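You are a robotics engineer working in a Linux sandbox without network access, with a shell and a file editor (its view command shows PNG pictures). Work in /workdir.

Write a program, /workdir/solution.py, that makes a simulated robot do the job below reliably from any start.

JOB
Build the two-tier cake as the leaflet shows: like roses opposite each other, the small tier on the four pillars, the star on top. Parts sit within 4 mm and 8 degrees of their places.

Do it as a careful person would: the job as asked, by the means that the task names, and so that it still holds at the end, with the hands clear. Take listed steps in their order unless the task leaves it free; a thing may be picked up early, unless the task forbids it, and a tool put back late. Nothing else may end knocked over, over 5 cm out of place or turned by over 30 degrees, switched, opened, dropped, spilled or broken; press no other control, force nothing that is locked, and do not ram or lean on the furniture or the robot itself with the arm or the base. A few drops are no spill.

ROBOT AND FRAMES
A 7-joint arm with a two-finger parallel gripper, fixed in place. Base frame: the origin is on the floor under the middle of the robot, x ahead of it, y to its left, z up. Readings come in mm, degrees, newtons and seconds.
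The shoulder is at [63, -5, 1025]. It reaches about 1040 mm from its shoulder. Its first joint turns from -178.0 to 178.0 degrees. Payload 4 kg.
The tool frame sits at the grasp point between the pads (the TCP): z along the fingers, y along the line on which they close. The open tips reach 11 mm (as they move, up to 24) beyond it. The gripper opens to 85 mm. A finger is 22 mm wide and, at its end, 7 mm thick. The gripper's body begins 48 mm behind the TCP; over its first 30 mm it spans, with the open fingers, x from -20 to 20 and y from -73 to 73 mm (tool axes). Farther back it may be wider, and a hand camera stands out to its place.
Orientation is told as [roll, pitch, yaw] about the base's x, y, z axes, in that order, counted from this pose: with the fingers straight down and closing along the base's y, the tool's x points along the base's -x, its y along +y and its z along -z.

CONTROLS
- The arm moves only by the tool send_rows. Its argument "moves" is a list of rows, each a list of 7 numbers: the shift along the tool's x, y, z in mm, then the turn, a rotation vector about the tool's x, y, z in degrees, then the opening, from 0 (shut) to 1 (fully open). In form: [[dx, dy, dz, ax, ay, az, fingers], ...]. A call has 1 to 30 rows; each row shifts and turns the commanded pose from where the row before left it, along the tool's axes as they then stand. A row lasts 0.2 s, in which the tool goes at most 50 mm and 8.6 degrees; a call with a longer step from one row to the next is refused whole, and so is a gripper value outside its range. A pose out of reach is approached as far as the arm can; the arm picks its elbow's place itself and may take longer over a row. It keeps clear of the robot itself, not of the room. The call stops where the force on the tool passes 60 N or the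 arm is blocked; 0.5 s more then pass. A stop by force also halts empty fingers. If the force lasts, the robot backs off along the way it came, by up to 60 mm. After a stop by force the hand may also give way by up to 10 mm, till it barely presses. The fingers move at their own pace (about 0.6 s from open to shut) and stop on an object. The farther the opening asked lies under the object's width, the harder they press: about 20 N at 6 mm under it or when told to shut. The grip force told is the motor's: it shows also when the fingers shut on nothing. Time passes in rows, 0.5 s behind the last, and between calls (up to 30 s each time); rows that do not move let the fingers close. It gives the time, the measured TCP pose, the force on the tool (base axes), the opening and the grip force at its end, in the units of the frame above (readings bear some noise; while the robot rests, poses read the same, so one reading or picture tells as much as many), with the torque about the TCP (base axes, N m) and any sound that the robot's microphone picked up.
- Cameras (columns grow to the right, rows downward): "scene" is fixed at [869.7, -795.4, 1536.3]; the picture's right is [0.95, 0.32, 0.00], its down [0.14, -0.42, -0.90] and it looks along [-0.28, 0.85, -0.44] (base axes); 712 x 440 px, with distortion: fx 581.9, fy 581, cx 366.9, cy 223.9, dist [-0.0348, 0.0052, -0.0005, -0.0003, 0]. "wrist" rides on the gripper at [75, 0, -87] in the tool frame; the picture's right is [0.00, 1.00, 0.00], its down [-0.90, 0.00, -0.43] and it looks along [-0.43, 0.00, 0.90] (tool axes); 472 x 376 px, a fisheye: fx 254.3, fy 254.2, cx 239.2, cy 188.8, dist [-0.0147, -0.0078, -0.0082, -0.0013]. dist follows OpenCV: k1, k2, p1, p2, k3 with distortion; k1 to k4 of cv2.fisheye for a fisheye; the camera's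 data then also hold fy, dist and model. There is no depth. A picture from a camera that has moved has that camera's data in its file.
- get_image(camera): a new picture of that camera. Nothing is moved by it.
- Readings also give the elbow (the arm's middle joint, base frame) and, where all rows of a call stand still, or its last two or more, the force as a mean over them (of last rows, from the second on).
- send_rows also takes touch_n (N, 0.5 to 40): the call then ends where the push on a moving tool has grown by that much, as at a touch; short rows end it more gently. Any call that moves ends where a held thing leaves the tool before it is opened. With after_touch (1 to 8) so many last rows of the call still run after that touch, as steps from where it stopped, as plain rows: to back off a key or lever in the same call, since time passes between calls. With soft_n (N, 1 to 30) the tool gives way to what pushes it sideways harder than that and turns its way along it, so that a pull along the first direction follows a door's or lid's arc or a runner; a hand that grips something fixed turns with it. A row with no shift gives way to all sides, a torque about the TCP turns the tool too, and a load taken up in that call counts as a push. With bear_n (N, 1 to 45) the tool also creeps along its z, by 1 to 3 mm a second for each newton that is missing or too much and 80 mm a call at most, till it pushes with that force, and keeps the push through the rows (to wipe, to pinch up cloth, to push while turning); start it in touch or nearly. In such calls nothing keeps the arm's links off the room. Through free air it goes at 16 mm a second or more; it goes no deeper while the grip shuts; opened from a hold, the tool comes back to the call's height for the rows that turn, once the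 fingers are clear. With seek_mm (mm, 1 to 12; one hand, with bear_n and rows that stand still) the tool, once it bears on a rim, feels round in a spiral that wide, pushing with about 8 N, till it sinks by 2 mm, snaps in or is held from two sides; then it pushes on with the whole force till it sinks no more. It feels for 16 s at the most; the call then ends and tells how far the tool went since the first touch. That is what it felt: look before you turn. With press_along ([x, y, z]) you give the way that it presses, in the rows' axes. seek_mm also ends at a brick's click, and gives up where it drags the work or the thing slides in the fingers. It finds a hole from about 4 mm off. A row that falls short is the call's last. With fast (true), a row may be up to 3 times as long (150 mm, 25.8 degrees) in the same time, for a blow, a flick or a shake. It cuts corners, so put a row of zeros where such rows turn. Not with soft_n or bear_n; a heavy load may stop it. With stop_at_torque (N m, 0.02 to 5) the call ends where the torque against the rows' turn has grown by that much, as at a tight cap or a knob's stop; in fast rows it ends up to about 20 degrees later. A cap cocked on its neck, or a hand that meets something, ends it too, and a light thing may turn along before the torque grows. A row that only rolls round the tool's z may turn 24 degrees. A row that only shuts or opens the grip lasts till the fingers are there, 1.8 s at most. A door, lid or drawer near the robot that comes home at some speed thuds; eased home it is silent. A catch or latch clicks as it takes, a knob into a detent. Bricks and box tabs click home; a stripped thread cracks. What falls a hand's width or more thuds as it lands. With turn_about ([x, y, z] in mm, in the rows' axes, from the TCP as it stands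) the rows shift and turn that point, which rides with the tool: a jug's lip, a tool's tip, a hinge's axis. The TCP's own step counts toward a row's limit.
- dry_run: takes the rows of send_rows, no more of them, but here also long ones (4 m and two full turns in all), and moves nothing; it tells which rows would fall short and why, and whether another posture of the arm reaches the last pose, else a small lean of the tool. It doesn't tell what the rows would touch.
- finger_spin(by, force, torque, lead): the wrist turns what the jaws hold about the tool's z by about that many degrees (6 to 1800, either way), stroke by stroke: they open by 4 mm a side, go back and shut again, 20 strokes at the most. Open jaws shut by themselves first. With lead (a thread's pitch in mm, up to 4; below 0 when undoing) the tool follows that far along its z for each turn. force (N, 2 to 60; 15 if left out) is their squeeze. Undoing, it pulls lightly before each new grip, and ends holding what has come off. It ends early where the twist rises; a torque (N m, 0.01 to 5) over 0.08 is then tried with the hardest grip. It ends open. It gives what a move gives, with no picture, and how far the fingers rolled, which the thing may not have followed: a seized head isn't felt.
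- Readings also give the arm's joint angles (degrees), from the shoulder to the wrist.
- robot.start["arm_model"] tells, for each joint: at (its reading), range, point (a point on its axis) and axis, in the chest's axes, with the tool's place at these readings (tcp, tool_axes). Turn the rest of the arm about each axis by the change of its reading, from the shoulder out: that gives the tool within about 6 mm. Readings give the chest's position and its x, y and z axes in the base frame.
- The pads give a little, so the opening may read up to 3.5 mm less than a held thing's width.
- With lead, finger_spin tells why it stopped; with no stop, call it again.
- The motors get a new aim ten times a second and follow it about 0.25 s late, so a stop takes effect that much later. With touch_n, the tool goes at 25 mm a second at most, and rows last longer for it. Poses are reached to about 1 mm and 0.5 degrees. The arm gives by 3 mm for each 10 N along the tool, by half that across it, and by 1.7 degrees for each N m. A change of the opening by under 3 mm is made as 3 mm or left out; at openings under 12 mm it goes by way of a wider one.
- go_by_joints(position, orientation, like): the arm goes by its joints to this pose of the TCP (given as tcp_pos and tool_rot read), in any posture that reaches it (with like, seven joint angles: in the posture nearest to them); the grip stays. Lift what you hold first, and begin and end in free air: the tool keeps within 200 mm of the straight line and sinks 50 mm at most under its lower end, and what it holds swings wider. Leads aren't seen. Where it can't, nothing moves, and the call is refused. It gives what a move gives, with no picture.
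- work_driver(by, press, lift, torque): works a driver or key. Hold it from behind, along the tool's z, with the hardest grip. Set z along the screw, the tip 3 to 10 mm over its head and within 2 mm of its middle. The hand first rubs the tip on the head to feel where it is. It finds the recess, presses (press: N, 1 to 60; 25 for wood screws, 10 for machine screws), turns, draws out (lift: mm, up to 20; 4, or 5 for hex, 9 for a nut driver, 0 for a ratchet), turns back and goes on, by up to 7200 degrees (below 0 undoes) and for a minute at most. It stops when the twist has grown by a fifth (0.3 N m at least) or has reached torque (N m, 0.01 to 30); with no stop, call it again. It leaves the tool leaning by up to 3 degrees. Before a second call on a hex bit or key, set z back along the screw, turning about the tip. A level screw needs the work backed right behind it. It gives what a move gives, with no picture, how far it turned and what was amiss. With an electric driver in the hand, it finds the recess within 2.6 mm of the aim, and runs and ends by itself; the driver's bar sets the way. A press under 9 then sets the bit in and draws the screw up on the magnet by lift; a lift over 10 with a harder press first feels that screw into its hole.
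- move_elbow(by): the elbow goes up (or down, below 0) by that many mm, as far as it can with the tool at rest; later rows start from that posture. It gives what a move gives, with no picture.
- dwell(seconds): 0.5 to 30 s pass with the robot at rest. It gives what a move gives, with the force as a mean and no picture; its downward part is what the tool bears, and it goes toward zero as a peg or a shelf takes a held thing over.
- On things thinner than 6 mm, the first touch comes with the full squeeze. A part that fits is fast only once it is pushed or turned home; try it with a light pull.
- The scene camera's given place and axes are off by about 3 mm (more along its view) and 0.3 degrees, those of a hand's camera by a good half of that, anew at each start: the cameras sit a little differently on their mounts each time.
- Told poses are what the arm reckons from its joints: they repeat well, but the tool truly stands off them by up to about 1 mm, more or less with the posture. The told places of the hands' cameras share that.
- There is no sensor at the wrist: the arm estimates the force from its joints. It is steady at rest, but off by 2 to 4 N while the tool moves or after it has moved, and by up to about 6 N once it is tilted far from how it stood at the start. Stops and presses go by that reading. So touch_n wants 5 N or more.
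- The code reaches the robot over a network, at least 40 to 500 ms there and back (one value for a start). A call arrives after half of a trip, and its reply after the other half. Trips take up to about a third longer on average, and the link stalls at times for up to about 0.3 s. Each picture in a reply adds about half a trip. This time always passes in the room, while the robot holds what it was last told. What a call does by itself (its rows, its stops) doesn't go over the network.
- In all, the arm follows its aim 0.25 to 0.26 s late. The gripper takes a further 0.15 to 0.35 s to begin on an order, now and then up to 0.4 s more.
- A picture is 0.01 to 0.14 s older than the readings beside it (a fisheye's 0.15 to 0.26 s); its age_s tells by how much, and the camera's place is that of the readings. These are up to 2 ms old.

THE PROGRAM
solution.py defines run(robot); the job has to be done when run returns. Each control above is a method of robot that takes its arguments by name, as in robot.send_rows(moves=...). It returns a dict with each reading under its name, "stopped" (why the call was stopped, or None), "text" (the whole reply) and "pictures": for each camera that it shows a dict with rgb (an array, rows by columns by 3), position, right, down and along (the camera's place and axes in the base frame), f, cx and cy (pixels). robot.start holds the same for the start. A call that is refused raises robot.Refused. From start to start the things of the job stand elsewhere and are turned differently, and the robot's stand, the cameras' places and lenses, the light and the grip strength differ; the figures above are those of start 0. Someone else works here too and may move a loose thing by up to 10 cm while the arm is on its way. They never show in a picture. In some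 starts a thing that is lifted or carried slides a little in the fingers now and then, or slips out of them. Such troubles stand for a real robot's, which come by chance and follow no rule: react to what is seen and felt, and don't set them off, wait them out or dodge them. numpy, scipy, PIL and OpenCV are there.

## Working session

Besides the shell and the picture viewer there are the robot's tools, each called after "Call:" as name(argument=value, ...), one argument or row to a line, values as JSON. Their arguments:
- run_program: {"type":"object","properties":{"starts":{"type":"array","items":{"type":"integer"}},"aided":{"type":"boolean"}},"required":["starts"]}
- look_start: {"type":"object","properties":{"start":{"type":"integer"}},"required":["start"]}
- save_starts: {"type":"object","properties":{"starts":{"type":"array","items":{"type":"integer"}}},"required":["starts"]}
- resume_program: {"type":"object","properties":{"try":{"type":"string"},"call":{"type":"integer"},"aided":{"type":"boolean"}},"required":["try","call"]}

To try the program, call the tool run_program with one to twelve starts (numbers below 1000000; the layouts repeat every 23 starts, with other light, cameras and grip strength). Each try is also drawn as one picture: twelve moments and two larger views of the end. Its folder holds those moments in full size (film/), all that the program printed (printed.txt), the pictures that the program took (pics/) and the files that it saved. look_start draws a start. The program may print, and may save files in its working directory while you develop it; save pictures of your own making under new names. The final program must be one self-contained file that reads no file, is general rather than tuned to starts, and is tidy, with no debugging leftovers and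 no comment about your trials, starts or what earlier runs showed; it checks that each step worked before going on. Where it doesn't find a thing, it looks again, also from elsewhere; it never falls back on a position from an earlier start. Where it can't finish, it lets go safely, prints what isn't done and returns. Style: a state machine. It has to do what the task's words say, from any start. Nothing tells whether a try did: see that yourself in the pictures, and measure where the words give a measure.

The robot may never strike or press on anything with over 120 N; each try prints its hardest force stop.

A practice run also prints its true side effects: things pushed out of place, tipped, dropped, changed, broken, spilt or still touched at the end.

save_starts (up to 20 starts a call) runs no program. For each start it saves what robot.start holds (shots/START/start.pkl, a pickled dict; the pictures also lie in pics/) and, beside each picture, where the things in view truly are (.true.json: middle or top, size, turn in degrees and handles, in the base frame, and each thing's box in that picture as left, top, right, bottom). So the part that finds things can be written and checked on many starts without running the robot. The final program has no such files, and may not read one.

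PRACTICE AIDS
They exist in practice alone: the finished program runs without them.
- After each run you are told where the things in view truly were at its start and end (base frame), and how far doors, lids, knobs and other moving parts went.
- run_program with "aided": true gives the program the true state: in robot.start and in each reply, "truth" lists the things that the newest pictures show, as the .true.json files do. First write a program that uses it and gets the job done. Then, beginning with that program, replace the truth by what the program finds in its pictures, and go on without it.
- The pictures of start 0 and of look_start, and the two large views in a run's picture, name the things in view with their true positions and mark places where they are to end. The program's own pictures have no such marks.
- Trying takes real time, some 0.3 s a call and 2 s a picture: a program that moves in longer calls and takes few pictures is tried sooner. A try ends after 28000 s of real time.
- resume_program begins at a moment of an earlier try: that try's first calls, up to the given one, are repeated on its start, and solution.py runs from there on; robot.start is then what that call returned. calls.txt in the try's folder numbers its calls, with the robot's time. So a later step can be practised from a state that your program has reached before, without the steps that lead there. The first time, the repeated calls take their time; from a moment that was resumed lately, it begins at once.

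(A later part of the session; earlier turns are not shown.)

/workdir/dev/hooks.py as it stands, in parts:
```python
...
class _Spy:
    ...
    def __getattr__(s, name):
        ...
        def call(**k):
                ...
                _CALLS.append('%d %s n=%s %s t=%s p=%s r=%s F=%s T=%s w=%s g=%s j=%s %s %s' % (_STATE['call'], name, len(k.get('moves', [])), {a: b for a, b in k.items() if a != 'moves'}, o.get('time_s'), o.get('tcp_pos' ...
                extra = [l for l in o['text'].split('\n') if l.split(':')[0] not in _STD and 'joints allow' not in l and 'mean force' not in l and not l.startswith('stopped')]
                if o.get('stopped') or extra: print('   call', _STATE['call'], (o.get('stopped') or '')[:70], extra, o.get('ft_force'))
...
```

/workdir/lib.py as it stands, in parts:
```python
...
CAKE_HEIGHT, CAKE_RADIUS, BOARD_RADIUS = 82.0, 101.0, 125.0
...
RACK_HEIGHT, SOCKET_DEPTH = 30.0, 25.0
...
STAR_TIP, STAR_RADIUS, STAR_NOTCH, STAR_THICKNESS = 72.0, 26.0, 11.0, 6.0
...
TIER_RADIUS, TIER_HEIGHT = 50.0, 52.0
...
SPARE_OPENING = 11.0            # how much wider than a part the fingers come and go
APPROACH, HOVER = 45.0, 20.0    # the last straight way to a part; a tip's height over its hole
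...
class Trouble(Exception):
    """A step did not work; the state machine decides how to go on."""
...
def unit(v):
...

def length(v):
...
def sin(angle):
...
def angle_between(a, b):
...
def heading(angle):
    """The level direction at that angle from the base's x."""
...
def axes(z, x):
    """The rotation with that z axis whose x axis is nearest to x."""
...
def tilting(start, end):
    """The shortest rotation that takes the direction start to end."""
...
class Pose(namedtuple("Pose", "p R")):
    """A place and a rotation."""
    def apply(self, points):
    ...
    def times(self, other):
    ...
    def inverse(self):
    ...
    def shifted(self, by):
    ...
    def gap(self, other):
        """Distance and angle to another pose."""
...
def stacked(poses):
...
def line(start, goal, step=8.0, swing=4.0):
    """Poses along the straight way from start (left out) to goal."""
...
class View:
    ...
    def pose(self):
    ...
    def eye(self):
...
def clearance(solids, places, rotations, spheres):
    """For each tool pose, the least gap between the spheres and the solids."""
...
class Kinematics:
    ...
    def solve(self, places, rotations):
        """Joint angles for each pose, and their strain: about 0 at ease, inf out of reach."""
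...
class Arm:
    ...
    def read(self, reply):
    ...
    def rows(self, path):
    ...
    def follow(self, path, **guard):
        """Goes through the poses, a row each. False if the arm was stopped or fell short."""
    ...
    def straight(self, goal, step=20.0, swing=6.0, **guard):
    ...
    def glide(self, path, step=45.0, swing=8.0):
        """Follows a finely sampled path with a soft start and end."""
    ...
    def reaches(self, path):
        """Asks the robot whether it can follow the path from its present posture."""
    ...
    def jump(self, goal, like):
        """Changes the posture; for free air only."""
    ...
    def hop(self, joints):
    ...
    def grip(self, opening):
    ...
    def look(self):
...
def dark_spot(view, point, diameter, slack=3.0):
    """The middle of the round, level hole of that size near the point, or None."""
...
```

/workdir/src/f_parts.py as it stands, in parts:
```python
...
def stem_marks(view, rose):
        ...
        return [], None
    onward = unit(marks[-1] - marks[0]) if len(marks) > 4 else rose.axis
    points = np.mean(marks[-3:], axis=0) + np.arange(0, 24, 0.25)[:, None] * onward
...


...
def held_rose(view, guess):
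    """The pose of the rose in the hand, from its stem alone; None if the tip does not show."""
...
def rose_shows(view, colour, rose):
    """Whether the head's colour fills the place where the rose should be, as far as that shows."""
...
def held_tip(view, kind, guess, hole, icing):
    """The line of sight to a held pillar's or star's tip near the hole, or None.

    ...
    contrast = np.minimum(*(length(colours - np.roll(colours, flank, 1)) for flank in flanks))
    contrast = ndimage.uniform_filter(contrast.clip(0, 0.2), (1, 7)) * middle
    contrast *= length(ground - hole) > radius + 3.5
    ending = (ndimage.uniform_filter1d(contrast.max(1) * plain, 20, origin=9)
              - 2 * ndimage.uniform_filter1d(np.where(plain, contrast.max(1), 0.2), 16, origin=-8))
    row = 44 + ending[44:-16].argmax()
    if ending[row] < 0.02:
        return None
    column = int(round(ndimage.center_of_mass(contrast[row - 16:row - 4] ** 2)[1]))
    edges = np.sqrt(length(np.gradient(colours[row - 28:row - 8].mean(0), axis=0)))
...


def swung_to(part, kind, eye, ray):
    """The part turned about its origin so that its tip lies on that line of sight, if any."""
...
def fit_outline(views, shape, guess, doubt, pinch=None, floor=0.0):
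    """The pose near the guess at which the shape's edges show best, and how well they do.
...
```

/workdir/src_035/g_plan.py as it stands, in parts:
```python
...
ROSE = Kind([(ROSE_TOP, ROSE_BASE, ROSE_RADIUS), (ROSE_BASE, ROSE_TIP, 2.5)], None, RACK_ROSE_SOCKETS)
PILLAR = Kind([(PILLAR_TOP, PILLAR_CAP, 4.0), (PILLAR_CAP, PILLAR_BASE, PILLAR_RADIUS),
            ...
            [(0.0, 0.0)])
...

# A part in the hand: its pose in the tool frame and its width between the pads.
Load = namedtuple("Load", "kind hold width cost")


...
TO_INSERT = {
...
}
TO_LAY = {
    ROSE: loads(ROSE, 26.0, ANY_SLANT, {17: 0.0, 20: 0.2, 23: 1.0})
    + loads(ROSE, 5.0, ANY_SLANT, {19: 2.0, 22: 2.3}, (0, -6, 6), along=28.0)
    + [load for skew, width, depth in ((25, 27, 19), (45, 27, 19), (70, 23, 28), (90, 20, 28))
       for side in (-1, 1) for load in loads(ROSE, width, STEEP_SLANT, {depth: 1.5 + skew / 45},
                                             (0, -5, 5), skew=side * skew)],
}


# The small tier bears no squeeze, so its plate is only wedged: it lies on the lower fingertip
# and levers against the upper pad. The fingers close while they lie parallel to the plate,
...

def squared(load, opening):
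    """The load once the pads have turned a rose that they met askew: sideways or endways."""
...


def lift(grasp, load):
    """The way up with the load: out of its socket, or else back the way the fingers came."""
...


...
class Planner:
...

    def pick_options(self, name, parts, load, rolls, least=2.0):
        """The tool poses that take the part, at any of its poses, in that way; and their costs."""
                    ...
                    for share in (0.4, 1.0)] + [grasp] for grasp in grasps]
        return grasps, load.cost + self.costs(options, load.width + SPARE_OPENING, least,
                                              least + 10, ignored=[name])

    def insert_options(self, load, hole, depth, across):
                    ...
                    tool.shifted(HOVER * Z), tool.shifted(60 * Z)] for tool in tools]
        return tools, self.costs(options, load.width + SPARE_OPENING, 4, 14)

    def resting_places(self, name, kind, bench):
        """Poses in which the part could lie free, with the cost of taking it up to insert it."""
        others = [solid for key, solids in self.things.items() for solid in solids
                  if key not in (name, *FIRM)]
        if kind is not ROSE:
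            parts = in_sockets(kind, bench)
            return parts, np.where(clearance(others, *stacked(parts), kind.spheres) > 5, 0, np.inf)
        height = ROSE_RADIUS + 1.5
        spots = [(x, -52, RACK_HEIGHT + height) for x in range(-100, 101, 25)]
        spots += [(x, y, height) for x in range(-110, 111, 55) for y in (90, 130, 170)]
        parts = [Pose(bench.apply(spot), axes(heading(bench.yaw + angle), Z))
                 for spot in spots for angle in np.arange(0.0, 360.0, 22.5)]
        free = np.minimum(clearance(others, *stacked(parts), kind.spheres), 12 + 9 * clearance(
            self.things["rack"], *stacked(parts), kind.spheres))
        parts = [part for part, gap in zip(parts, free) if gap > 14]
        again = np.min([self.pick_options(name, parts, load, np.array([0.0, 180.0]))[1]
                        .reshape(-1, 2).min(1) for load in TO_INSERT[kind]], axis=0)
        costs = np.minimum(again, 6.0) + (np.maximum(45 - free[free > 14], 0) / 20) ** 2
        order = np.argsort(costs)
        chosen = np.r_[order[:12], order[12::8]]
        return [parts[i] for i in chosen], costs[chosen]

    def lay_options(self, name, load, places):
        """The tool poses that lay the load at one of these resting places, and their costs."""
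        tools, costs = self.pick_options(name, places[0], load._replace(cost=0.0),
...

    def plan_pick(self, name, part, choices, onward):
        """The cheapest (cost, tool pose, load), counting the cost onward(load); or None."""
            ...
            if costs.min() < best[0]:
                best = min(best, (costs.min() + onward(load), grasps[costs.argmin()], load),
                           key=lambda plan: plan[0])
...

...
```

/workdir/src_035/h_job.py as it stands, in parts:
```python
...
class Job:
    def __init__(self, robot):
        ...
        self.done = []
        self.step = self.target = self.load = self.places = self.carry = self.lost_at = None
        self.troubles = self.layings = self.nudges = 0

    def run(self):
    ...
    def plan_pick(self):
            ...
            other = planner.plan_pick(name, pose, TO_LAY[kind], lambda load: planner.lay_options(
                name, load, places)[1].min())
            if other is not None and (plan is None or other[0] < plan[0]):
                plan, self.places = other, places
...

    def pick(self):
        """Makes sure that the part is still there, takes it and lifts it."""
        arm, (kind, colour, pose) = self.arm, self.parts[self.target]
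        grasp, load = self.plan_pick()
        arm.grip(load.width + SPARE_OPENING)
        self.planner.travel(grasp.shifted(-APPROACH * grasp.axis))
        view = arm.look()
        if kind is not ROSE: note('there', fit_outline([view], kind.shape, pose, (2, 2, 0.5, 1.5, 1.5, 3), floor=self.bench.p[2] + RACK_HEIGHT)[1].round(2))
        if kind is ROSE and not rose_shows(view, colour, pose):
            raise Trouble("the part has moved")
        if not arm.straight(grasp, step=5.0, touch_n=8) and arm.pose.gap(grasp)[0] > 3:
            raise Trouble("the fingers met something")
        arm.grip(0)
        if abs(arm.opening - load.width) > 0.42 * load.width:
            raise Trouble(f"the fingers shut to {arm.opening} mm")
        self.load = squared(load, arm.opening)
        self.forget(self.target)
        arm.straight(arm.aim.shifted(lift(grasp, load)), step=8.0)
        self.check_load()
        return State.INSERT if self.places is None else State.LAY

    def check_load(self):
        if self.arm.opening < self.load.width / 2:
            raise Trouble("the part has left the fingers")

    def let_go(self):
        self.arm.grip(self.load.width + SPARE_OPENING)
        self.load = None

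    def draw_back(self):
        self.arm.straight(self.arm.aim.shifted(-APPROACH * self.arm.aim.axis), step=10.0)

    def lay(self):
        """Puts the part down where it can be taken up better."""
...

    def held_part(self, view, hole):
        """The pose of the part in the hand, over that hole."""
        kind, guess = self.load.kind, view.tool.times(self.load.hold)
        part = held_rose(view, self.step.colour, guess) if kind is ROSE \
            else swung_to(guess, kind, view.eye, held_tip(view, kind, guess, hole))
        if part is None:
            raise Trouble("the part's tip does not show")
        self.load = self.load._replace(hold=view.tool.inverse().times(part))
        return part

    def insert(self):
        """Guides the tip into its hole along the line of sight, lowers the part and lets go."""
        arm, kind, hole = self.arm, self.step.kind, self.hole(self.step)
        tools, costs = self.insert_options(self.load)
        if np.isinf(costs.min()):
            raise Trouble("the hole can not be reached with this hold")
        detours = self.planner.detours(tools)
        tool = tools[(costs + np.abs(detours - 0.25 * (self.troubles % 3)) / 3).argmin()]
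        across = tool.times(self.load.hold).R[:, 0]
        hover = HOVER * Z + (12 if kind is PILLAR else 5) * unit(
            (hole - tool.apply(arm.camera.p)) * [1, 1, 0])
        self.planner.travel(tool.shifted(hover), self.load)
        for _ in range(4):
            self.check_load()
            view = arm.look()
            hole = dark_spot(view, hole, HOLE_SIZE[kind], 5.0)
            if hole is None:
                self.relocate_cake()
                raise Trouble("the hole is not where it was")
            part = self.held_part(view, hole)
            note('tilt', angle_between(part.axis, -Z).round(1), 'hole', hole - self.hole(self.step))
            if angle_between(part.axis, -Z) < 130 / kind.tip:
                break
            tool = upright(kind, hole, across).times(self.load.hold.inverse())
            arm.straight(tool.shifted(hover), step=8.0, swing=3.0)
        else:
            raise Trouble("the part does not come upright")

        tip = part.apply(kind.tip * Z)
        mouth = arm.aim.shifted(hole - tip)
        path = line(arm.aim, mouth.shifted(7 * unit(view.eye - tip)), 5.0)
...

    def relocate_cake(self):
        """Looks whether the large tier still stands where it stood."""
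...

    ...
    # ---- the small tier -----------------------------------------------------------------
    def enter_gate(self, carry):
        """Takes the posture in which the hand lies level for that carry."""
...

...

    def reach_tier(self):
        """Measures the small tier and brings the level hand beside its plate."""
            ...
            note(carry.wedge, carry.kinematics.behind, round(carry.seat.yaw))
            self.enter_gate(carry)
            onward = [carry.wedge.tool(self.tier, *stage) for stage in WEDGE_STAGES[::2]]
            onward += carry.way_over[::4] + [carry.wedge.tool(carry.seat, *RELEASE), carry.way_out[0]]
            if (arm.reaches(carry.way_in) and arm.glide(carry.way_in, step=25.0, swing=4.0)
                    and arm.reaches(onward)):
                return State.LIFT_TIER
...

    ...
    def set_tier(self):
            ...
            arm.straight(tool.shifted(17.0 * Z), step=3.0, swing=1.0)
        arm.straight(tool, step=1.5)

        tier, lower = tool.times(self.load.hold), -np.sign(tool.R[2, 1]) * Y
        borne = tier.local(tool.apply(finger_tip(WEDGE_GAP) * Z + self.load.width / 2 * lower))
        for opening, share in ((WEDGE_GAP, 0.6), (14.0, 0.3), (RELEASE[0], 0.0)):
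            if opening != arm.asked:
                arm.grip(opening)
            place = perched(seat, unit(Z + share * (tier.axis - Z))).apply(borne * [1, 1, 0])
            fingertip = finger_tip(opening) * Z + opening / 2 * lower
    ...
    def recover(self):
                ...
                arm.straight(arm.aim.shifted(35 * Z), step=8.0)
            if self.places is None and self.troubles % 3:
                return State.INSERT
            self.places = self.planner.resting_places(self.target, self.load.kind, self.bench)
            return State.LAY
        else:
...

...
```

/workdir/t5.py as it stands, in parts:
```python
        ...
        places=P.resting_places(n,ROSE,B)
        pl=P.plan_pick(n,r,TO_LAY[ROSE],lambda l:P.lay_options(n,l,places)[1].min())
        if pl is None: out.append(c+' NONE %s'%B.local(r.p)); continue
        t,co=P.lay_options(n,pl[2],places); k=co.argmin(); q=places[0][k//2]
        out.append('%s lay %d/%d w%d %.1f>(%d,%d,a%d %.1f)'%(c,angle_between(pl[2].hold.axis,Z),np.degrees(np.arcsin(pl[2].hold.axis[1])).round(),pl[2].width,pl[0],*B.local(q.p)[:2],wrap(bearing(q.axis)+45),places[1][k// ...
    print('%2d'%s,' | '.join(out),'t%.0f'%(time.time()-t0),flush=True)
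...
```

View /workdir/v/a.png

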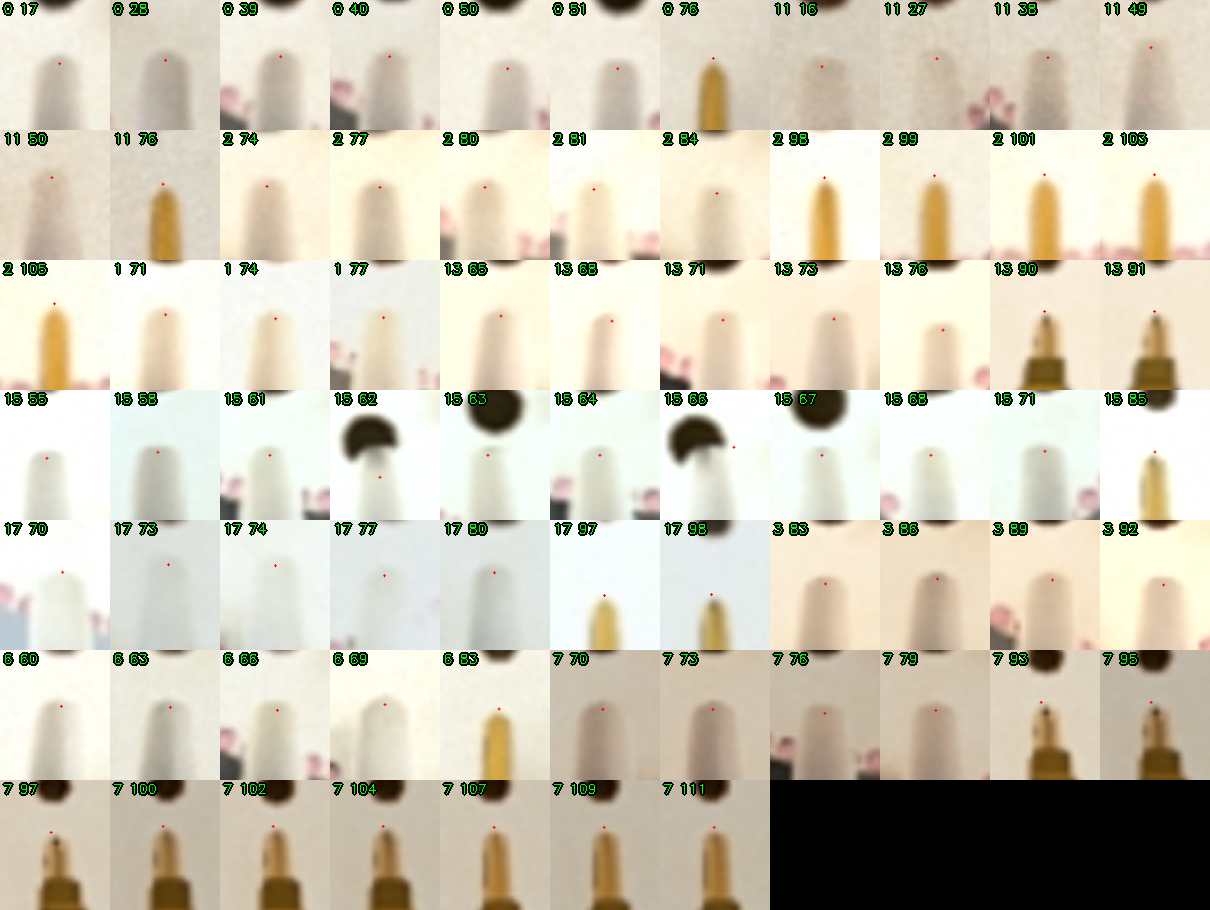

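```bash
cd /workdir && python3 - <<'EOF'
def sub(s,a,b,n=1):
    assert s.count(a)>=1,a
    return s.replace(a,b) if n==0 else s.replace(a,b,n)
p='src/f_parts.py'; s=open(p).read()
s=sub(s,'''    contrast = ndimage.uniform_filter(contrast.clip(0, 0.2), (1, 7)) * middle
    contrast *= length(ground - hole) > radius + 3.5
    ending = (ndimage.uniform_filter1d(contrast.max(1) * plain, 20, origin=9)
              - 2 * ndimage.uniform_filter1d(np.where(plain, contrast.max(1), 0.2), 16, origin=-8))
    row = 44 + ending[44:-16].argmax()
    if ending[row] < 0.02:
        return None
''','''    contrast = ndimage.uniform_filter(contrast, (1, 7)) * middle * (length(ground - hole) > radius + 3.5)
    profile = contrast.max(1)
    ending = (ndimage.uniform_filter1d(profile.clip(0, 0.2) * plain, 20, origin=9)
              - 2 * ndimage.uniform_filter1d(np.where(plain, profile.clip(0, 0.2), 0.2), 16, origin=-8))
    row = 44 + ending[44:-16].argmax()
    if ending[row] < 0.02:
        return None
    row -= (profile[row:row - 12:-1] > 0.5 * np.median(profile[row - 16:row])).argmax()
''')
open(p,'w').write(s)

p='src/g_plan.py'; s=open(p).read()
s=sub(s,'''# A part in the hand: its pose in the tool frame and its width between the pads.
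Load = namedtuple("Load", "kind hold width cost")
''','''
class Load(namedtuple("Load", "kind hold width cost")):
    """A part in the hand: its pose in the tool frame and its width between the pads."""

    @property
    def opening(self):
        """How wide the fingers come and go."""
        return self.width + (SPARE_OPENING if self.width > STAR_THICKNESS - 1 else 7.5)

    def squared(self):
        """The load once the pads have turned a rose that they met a little askew."""
        axis = self.hold.axis
        rotation = tilting(axis, axis * [1, 0, 1]) if abs(axis[1]) < sin(50) else np.eye(3)
        return self._replace(hold=Pose(self.hold.p, rotation @ self.hold.R))
''')
a=s.index('TO_LAY = {'); b=s.index('# The small tier bears no squeeze')
s=s[:a]+'''TO_LAY = {
    ROSE: loads(ROSE, 26.0, ANY_SLANT, {16: 0.0, 20: 0.6, 23: 1.5})
    + loads(ROSE, 5.0, ANY_SLANT, {16: 1.5, 19: 1.8, 22: 2.5}, (0, -6, 6), along=28.0)
    + [load for skew, width, depth, cost in ((25, 27, 19, 2.1), (45, 27, 19, 2.6), (70, 23, 28, 5.0),
                                             (90, 20, 28, 4.5)) for side in (-1, 1)
       for load in loads(ROSE, width, STEEP_SLANT, {depth: cost}, (0, -5, 5), skew=side * skew)],
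}


'''+s[b:]
a=s.index('def squared(load, opening):'); b=s.index('def lift(grasp, load):')
s=s[:a]+s[b:]
s=sub(s,'''load.cost + self.costs(options, load.width + SPARE_OPENING, least,
                                              least + 10, ignored=[name])''','''load.cost + self.costs(options, load.opening, 2, 12, ignored=[name])''')
s=sub(s,'def pick_options(self, name, parts, load, rolls, least=2.0):','def pick_options(self, name, parts, load, rolls):')
s=sub(s,'self.costs(options, load.width + SPARE_OPENING, 4, 14)','self.costs(options, load.opening, 4, 14)')
a=s.index('    def resting_places('); b=s.index('    def plan_pick(')
s=s[:a]+'''    def resting_places(self, name, kind, bench):
        """(cost, pose) for the poses in which the part could lie free, the best to take it from first."""
        others = [solid for key, solids in self.things.items() for solid in solids
                  if key not in (name, *FIRM)]
        height = kind.pieces[0][2] + 1.5
        spots = [(x, -52, RACK_HEIGHT + height) for x in range(-100, 101, 25)]
        spots += [(x, y, height) for x in range(-110, 111, 55) for y in (90, 130, 170)]
        parts = [Pose(bench.apply(spot), axes(heading(bench.yaw + angle), Z))
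                 for spot in spots for angle in np.arange(0.0, 360.0, 22.5)]
        free = np.minimum(clearance(others, *stacked(parts), kind.spheres), 12 + 9 * clearance(
            self.things["rack"], *stacked(parts), kind.spheres))
        parts = [part for part, gap in zip(parts, free) if gap > 14]
        again = np.min([self.pick_options(name, parts, load, np.array([0.0, 180.0]))[1]
                        .reshape(-1, 2).min(1) for load in TO_INSERT[kind]], axis=0)
        costs = np.minimum(again, 6.0) + (np.maximum(45 - free[free > 14], 0) / 20) ** 2
        return [(costs[i], parts[i]) for i in np.argsort(costs)]

    def lay_options(self, name, load, places):
        """The tool poses that lay the load at one of these resting places, and their costs."""
        tools, costs = self.pick_options(name, [part for _, part in places], load._replace(cost=0.0),
                                         np.array([0.0, 180.0]))
        return tools, costs + np.repeat([cost for cost, _ in places], 2)

'''+s[b:]
s=sub(s,'costs.min() + onward(load), grasps','costs.min() + onward(load.squared()), grasps')
open(p,'w').write(s)

p='src/h_job.py'; s=open(p).read()
s=sub(s,'''        self.step = self.target = self.load = self.places = self.carry = self.lost_at = None
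        self.troubles = self.layings = self.nudges = 0
''','''        self.hops = []                      # the postures passed on the way round the mast
        self.step = self.target = self.load = self.places = self.carry = self.lost_at = None
        self.troubles = self.attempts = self.layings = self.nudges = 0
''')
s=sub(s,'''                name, load, places)[1].min())
            if other''','''                name, load, places[:12] + places[12::8])[1].min())
            if other''')
a=s.index('    def pick(self):'); b=s.index('    def check_load(self):')
s=s[:a]+'''    def pick(self):
        """Makes sure that the part is still there, takes it and lifts it."""
        arm, part = self.arm, self.parts[self.target]
        grasp, load = self.plan_pick()
        arm.grip(load.opening)
        self.planner.travel(grasp.shifted(-APPROACH * grasp.axis))
        if not self.shows(part, arm.look()):
            raise Trouble("the part has moved")
        if not arm.straight(grasp, step=5.0, touch_n=8) and arm.pose.gap(grasp)[0] > 3:
            raise Trouble("the fingers met something")
        for asked in (max(load.width - 7, 0), 0):
            arm.grip(asked)
            if not max(asked + 1.5, 0.58 * load.width) < arm.opening < 1.42 * load.width:
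                raise Trouble(f"the fingers shut to {arm.opening} mm")
        self.load, self.attempts = load.squared(), 0
        self.forget(self.target)
        arm.straight(arm.aim.shifted(lift(grasp, load)), step=8.0)
        self.check_load()
        return State.INSERT if self.places is None else State.LAY

    def shows(self, part, view):
        """Whether the view bears out the part's pose. A pillar or star that is gone is forgotten."""
        if part.kind is ROSE:
            return rose_shows(view, part.colour, part.pose)
        floor = part.pose.p[2] - part.kind.tip + SOCKET_DEPTH
        score = fit_outline([view], part.kind.shape, part.pose, (2, 2, 0.5, 1.5, 1.5, 3), floor=floor)[1]
        note('there', round(score, 2))
        if score < FAINT_OUTLINE + 0.05:
            self.lost_at = part.pose.p
            self.forget(self.target)
        return self.target in self.parts

'''+s[b:]
s=sub(s,'self.arm.grip(self.load.width + SPARE_OPENING)','self.arm.grip(self.load.opening)')
a=s.index('    def held_part(self'); b=s.index('    def relocate_cake(self):')
s=s[:a]+'''    def held_part(self, view, hole):
        """The pose of the part in the hand, over that hole."""
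        kind, guess = self.load.kind, view.tool.times(self.load.hold)
        icing = (hole, TIER_RADIUS - 8) if kind is STAR else (self.cake.p, CAKE_RADIUS - 8)
        part = held_rose(view, guess) if kind is ROSE \\
            else swung_to(guess, kind, view.eye, held_tip(view, kind, guess, hole, icing))
        if part is None:
            raise Trouble("the part's tip does not show")
        return part

    def insert_tool(self, hole):
        """The tool pose for the hole, best with icing behind the tip; another at each attempt."""
        tools, costs = self.insert_options(self.load)
        if np.isinf(costs.min()):
            raise Trouble("the hole can not be reached with this hold")
        sights = unit([(hole - tool.apply(self.arm.camera.p)) * [1, 1, 0] for tool in tools])
        outward = np.maximum(sights @ unit(hole - self.cake.p), 0) * (self.load.kind is PILLAR)
        detours = np.abs(self.planner.detours(tools) - 0.3 * (self.attempts % 3))
        best = (costs + 0.5 * outward + detours / (1 if self.attempts else 3)).argmin()
        return tools[best], sights[best]

    def insert(self):
        """Guides the tip into its hole along the line of sight, lowers the part and lets go."""
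        arm, kind, hole = self.arm, self.step.kind, self.hole(self.step)
        try:
            tool, sight = self.insert_tool(hole)
        finally:
            self.attempts += 1
        across = tool.times(self.load.hold).R[:, 0]
        hover = HOVER * Z + ((18 if kind is PILLAR else 11) - 6 * (self.attempts % 2)) * sight
        self.planner.travel(tool.shifted(hover), self.load)
        for _ in range(4):
            self.check_load()
            view = arm.look()
            hole = dark_spot(view, hole, HOLE_SIZE[kind], 5.0)
            if hole is None:
                self.relocate_cake()
                raise Trouble("the hole is not where it was")
            part = self.held_part(view, hole)
            note('tilt', angle_between(part.axis, -Z).round(1), 'hole', hole - self.hole(self.step))
            if angle_between(part.axis, -Z) < 130 / kind.tip:
                break
            tool = upright(kind, hole, across).times(part.inverse()).times(view.tool)
            arm.straight(tool.shifted(hover), step=8.0, swing=3.0)
        else:
            raise Trouble("the part does not come upright")

        tip = part.apply(kind.tip * Z)
        mouth = arm.aim.shifted(hole - tip)
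        path = line(arm.aim, mouth.shifted(7 * unit(view.eye - tip)), 5.0)
        path += line(path[-1], mouth.shifted(-1 * Z), 2.5)
        path += line(path[-1], mouth.shifted(-GUIDED[kind] * Z), 3.0 if kind is ROSE else 4.0)
        self.push_in(path)
        note('depth', round(mouth.p[2] - arm.pose.p[2], 1))
        if mouth.p[2] - arm.pose.p[2] < ENTERED:
            raise Trouble("the part does not go into its hole")
        self.let_go()
        return State.CHECK

    def push_in(self, path):
        """Follows the path downward; goes on after a touch, unless the part bears on something."""
        arm, unloaded = self.arm, self.arm.force[2]
        for _ in range(4):
            arm.follow(path, touch_n=5)
            self.check_load()
            path = [pose for pose in path if pose.p[2] < arm.aim.p[2] - 1]
            note('pushed', len(path), arm.force, unloaded)
            if len(path) < 2 or arm.force[2] > unloaded + 5:
                return

'''+s[b:]
a=s.index('    def enter_gate(self, carry):'); b=s.index('    def reach_tier(self):')
s=s[:a]+'''    def take_posture(self, joints):
        """Goes to these joint angles, high in free air: by the joints, or else by rows."""
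        arm, kinematics = self.arm, self.carry.kinematics
        if arm.hop(joints):
            return True
        path = self.planner.level_route(kinematics, arm.aim, Pose(*kinematics.tools(joints)), arm.opening)
        return path is not None and arm.reaches(path) and arm.glide(path, step=25.0, swing=4.0)

    def enter_gate(self, carry):
        """Takes the posture in which the hand lies level for that carry; False if it can't."""
        self.planner.reset_posture(None)
        self.carry = carry
        for joints in ROUND_THE_MAST * carry.kinematics.behind:
            if not self.take_posture(joints):
                return False
            self.hops.append(joints)
        return self.take_posture(carry.gate)

    def leave_gate(self):
        """Goes back from a level pose, clear of the plate, to the usual posture."""
        arm, planner, carry = self.arm, self.planner, self.carry
        top = Pose(*carry.kinematics.tools(carry.gate))
        if arm.aim.p[2] < top.p[2] - 60 and arm.aim.gap(top)[1] < 120:
            path = planner.level_route(carry.kinematics, arm.aim, top, arm.opening)
            arm.glide(path or line(arm.aim, arm.aim.shifted(150 * Z)), step=25.0, swing=4.0)
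        while self.hops:
            self.take_posture(self.hops.pop())
        home = planner.home(self.cake.p)
        arm.jump(home, arm.kinematics.solve(*stacked([home]))[0][0])
        self.carry = None

'''+s[b:]
s=sub(s,'''            self.enter_gate(carry)
            onward =''','''            onward =''')
s=sub(s,'''            if (arm.reaches(carry.way_in) and arm.glide(carry.way_in, step=25.0, swing=4.0)
                    and arm.reaches(onward)):''','''            if (self.enter_gate(carry) and arm.reaches(carry.way_in)
                    and arm.glide(carry.way_in, step=25.0, swing=4.0) and arm.reaches(onward)):''')
s=sub(s,'''        arm.straight(tool, step=1.5)

''','''        arm.straight(tool.shifted(3.5 * Z), step=1.5)

''')
s=sub(s,'''        for opening, share in ((WEDGE_GAP, 0.6), (14.0, 0.3), (RELEASE[0], 0.0)):
            if opening != arm.asked:
                arm.grip(opening)
''','''        for opening, share in ((15.0, 0.35), (RELEASE[0], 0.0)):
            arm.grip(opening)
''')
s=sub(s,'''            if self.places is None and self.troubles % 3:
                return State.INSERT
            self.places = self.planner.resting_places(self.target, self.load.kind, self.bench)
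''','''            if self.places is None and (self.attempts < 3 or self.load.kind not in TO_LAY):
                return State.INSERT if self.troubles <= MOST_TROUBLES else State.FINISH
            self.places = self.planner.resting_places(self.target, self.load.kind, self.bench)
''')
open(p,'w').write(s)

p='dev/hooks.py'; s=open(p).read()
s=sub(s,"and 'mean force' not in l","and 'mean force' not in l and 'stops so far' not in l")
open(p,'w').write(s)
for p in ('t5.py','t30.py'):
    s=open(p).read()
    s=s.replace("P.lay_options(n,l,places)[1]","P.lay_options(n,l,places[:12]+places[12::8])[1]").replace("q=places[0][k//2]","q=places[k//2][1]").replace("places[1][k//2]","places[k//2][0]").replace("P.lay_options(n,pl[2],places)","P.lay_options(n,pl[2].squared(),places)").replace("lay %d/%d w%d","lay %d/%d d%d w%d").replace(".round(),pl[2].width,pl[0]",".round(),pl[2].hold.apply([0,0,28*(pl[2].width==5)])[2],pl[2].width,pl[0]")
    open(p,'w').write(s)
EOF
./mk.sh dev/hooks.py dev/run.py; python3 t34.py | awk '{print $0}' | grep -E "star |None" | cut -c1-70 | head -30; time python3 t5.py
```

```text
033_start0 76 star [-0.2 -0.2] [-0.7  0.7]
033_start11 76 star [-0.2  0.5] [-0.   1.5]
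034_start2 98 star [-0.   1.7] [-0.2  3. ]
034_start2 99 star [0. 2.] [-0.2  3. ]
034_start2 101 star [-0.   2.2] [-0.2  3. ]
034_start2 103 star [-0.   2.2] [-0.2  3. ]
034_start2 105 star [0.  2.5] [-0.2  3.5]
035_start13 71 front left pil [1.7 0.4] None
035_start13 90 star [-0.   1.5] [-0.2  2.2]
035_start13 91 star [0.  1.5] [-0.2  2.2]
035_start15 85 star [ 0.  -0.7] [0.  0.5]
035_start17 97 star [-0.2 -3.2] [-0.2 -2. ]
035_start17 98 star [-0.5 -3. ] [-0.2 -2. ]
035_start6 83 star [ 0.5 -0.2] [0.5 0.7]
035_start7 93 star [-0.2  1.2] None
035_start7 95 star [-0.2  1.2] None
035_start7 97 star [-0.2  1.2] None
035_start7 100 star [0.  2.2] None
035_start7 102 star [0.  2.2] None
035_start7 104 star [-0.2  2.2] None
035_start7 107 star [0. 2.] None
035_start7 109 star [0. 2.] None
035_start7 111 star [0. 2.] None
 0 p lay 89/-90 d28 w20 7.2>(-110,130,a157 2.5) | p lay 89/0 d16 w26 2.3>(-110,130,a157 2.0) | y lay 89/0 d16 w26 3.0>(-110,130,a157 2.5) | y direct 20 1.0 t18
 1 p lay 89/0 d16 w26 1.5>(110,170,a22 1.3) | p lay 89/0 d16 w26 1.9>(0,170,a22 1.8) | y lay 89/0 d22 w5 5.2>(-110,90,a-180 2.3) | y direct 28 1.9 t15
 2 p lay 89/0 d16 w26 1.2>(55,90,a0 1.0) | p lay 75/0 d20 w26 2.0>(110,170,a22 1.0) | y lay 89/70 d28 w23 7.4>(55,90,a0 1.7) | y lay 75/0 d16 w26 2.8>(55,90,a0 1.7) t18
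 3 p lay 89/0 d23 w26 4.1>(110,130,a0 1.5) | p lay 89/90 d28 w20 6.9>(110,130,a0 1.5) | y lay 89/0 d16 w26 1.6>(-55,90,a-22 1.2) | y lay 89/0 d16 w26 1.1>(110,130,a0 0.9) t22
 4 p lay 89/0 d16 w26 2.3>(0,130,a-22 1.9) | p lay 119/0 d20 w26 7.5>(0,90,a157 6.0) | y lay 89/0 d20 w26 3.4>(-110,170,a157 2.6) | y direct 20 1.3 t28
 5 p lay 89/0 d16 w26 1.2>(55,90,a-22 1.0) | p lay 89/0 d20 w26 1.9>(0,90,a-22 1.0) | y lay 89/0 d19 w5 3.5>(-110,130,a-180 1.5) | y lay 89/0 d16 w26 1.5>(0,90,a-22 1.4) t22
 6 p lay 75/0 d20 w26 2.3>(55,90,a0 1.1) | p lay 89/0 d20 w26 5.1>(-75,-52,a112 2.7) | y lay 59/0 d20 w26 2.8>(110,170,a22 1.2) | y lay 89/0 d20 w26 5.0>(-75,-52,a112 2.7) t24
 7 p lay 29/0 d23 w26 7.0>(55,90,a0 1.4) | y lay 89/0 d16 w26 1.3>(110,130,a0 0.9) | y lay 75/0 d16 w26 1.4>(0,90,a-22 1.0) | p lay 105/0 d22 w5 6.5>(0,90,a0 1.6) t19
 8 p direct 20 0.9 | p lay 45/0 d23 w26 3.8>(110,170,a0 0.9) | y lay 89/0 d16 w26 2.0>(-110,130,a157 1.9) | y lay 89/0 d16 w26 1.1>(55,90,a-22 0.9) t12
 9 p lay 89/0 d16 w26 1.6>(110,170,a0 1.1) | p lay 89/0 d16 w26 1.7>(110,170,a0 1.1) | y lay 89/0 d16 w26 1.2>(0,90,a-22 1.0) | y lay 89/0 d16 w26 1.2>(110,130,a0 0.9) t15
10 p lay 89/0 d16 w26 1.7>(0,170,a22 1.6) | p lay 75/0 d20 w26 2.5>(0,90,a0 1.5) | y lay 89/0 d16 w26 1.1>(110,130,a0 0.9) | y direct 20 2.8 t11
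11 p lay 105/0 d22 w5 4.7>(110,170,a0 0.9) | p lay 89/0 d16 w26 1.1>(110,170,a0 0.9) | y direct 20 0.9 | y lay 89/0 d16 w26 1.1>(110,170,a0 0.9) t16
12 p lay 105/0 d19 w5 5.0>(-110,130,a157 2.0) | p lay 108/-63 d28 w23 10.8>(-75,-52,a157 2.3) | y lay 89/25 d19 w27 4.2>(0,90,a-22 1.2) | y lay 89/0 d16 w26 1.5>(0,90,a-22 1.2) t21
13 p lay 89/0 d16 w26 1.0>(55,90,a0 0.9) | p lay 89/0 d22 w5 5.1>(55,90,a0 1.2) | y lay 89/0 d22 w5 5.4>(55,90,a0 1.2) | y direct 20 1.0 t18
14 p lay 89/0 d20 w26 1.8>(110,130,a0 0.9) | p lay 89/0 d16 w26 1.5>(55,170,a22 1.0) | y lay 89/0 d16 w26 1.7>(55,170,a22 1.0) | y lay 89/45 d19 w27 5.7>(55,170,a22 1.0) t19
15 p lay 89/-90 d28 w20 6.4>(0,90,a0 1.6) | p lay 89/0 d16 w26 1.1>(110,130,a0 0.9) | y lay 89/0 d16 w26 1.7>(0,130,a0 1.5) | y lay 89/0 d16 w26 1.7>(0,90,a0 1.6) t20
16 p lay 89/0 d16 w26 1.3>(55,90,a-22 1.0) | p lay 89/0 d20 w26 2.6>(55,90,a-22 1.0) | y lay 89/0 d22 w5 5.7>(55,90,a0 1.2) t16
17 p lay 89/-90 d28 w20 7.7>(55,130,a22 2.2) | p lay 89/0 d16 w26 2.1>(55,130,a22 1.7) | y lay 89/0 d19 w5 4.6>(-110,170,a157 2.4) | y lay 75/0 d16 w26 1.6>(55,170,a22 0.9) t26
18 p lay 89/0 d16 w26 2.6>(0,130,a22 2.1) | p lay 89/0 d16 w26 2.0>(-110,130,a157 1.8) | y lay 89/0 d19 w5 5.3>(55,130,a-22 2.5) | y lay 59/0 d20 w26 3.3>(-50,-52,a135 2.1) t21
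19 p lay 89/0 d20 w26 2.4>(-55,129,a-22 1.6) | p lay 105/0 d20 w26 2.5>(-55,129,a-22 1.6) | y lay 89/0 d16 w26 1.2>(110,170,a0 0.9) | y lay 89/0 d16 w26 1.9>(-55,129,a-22 1.6) t18
20 p lay 89/0 d16 w26 1.1>(55,130,a0 0.9) | p lay 89/0 d16 w26 1.3>(0,90,a-22 1.2) | y lay 89/0 d22 w5 5.5>(110,170,a0 1.5) | y lay 89/0 d16 w26 1.6>(0,90,a-22 1.5) t18
21 p lay 75/0 d20 w26 2.8>(55,130,a0 1.3) | p lay 89/0 d16 w26 2.3>(-110,130,a157 2.1) | y lay 75/0 d22 w5 6.9>(55,130,a22 3.0) | y lay 89/45 d19 w27 6.5>(55,90,a-22 2.6) t25
22 p lay 89/0 d16 w26 2.0>(0,90,a0 1.5) | p lay 75/0 d20 w26 2.4>(55,170,a22 1.0) | y lay 75/0 d20 w26 2.5>(55,170,a22 1.2) | y lay 45/0 d23 w26 5.4>(110,170,a0 0.9) t19
real	7m20.126s
user	7m3.371s
sys	0m16.223s
```

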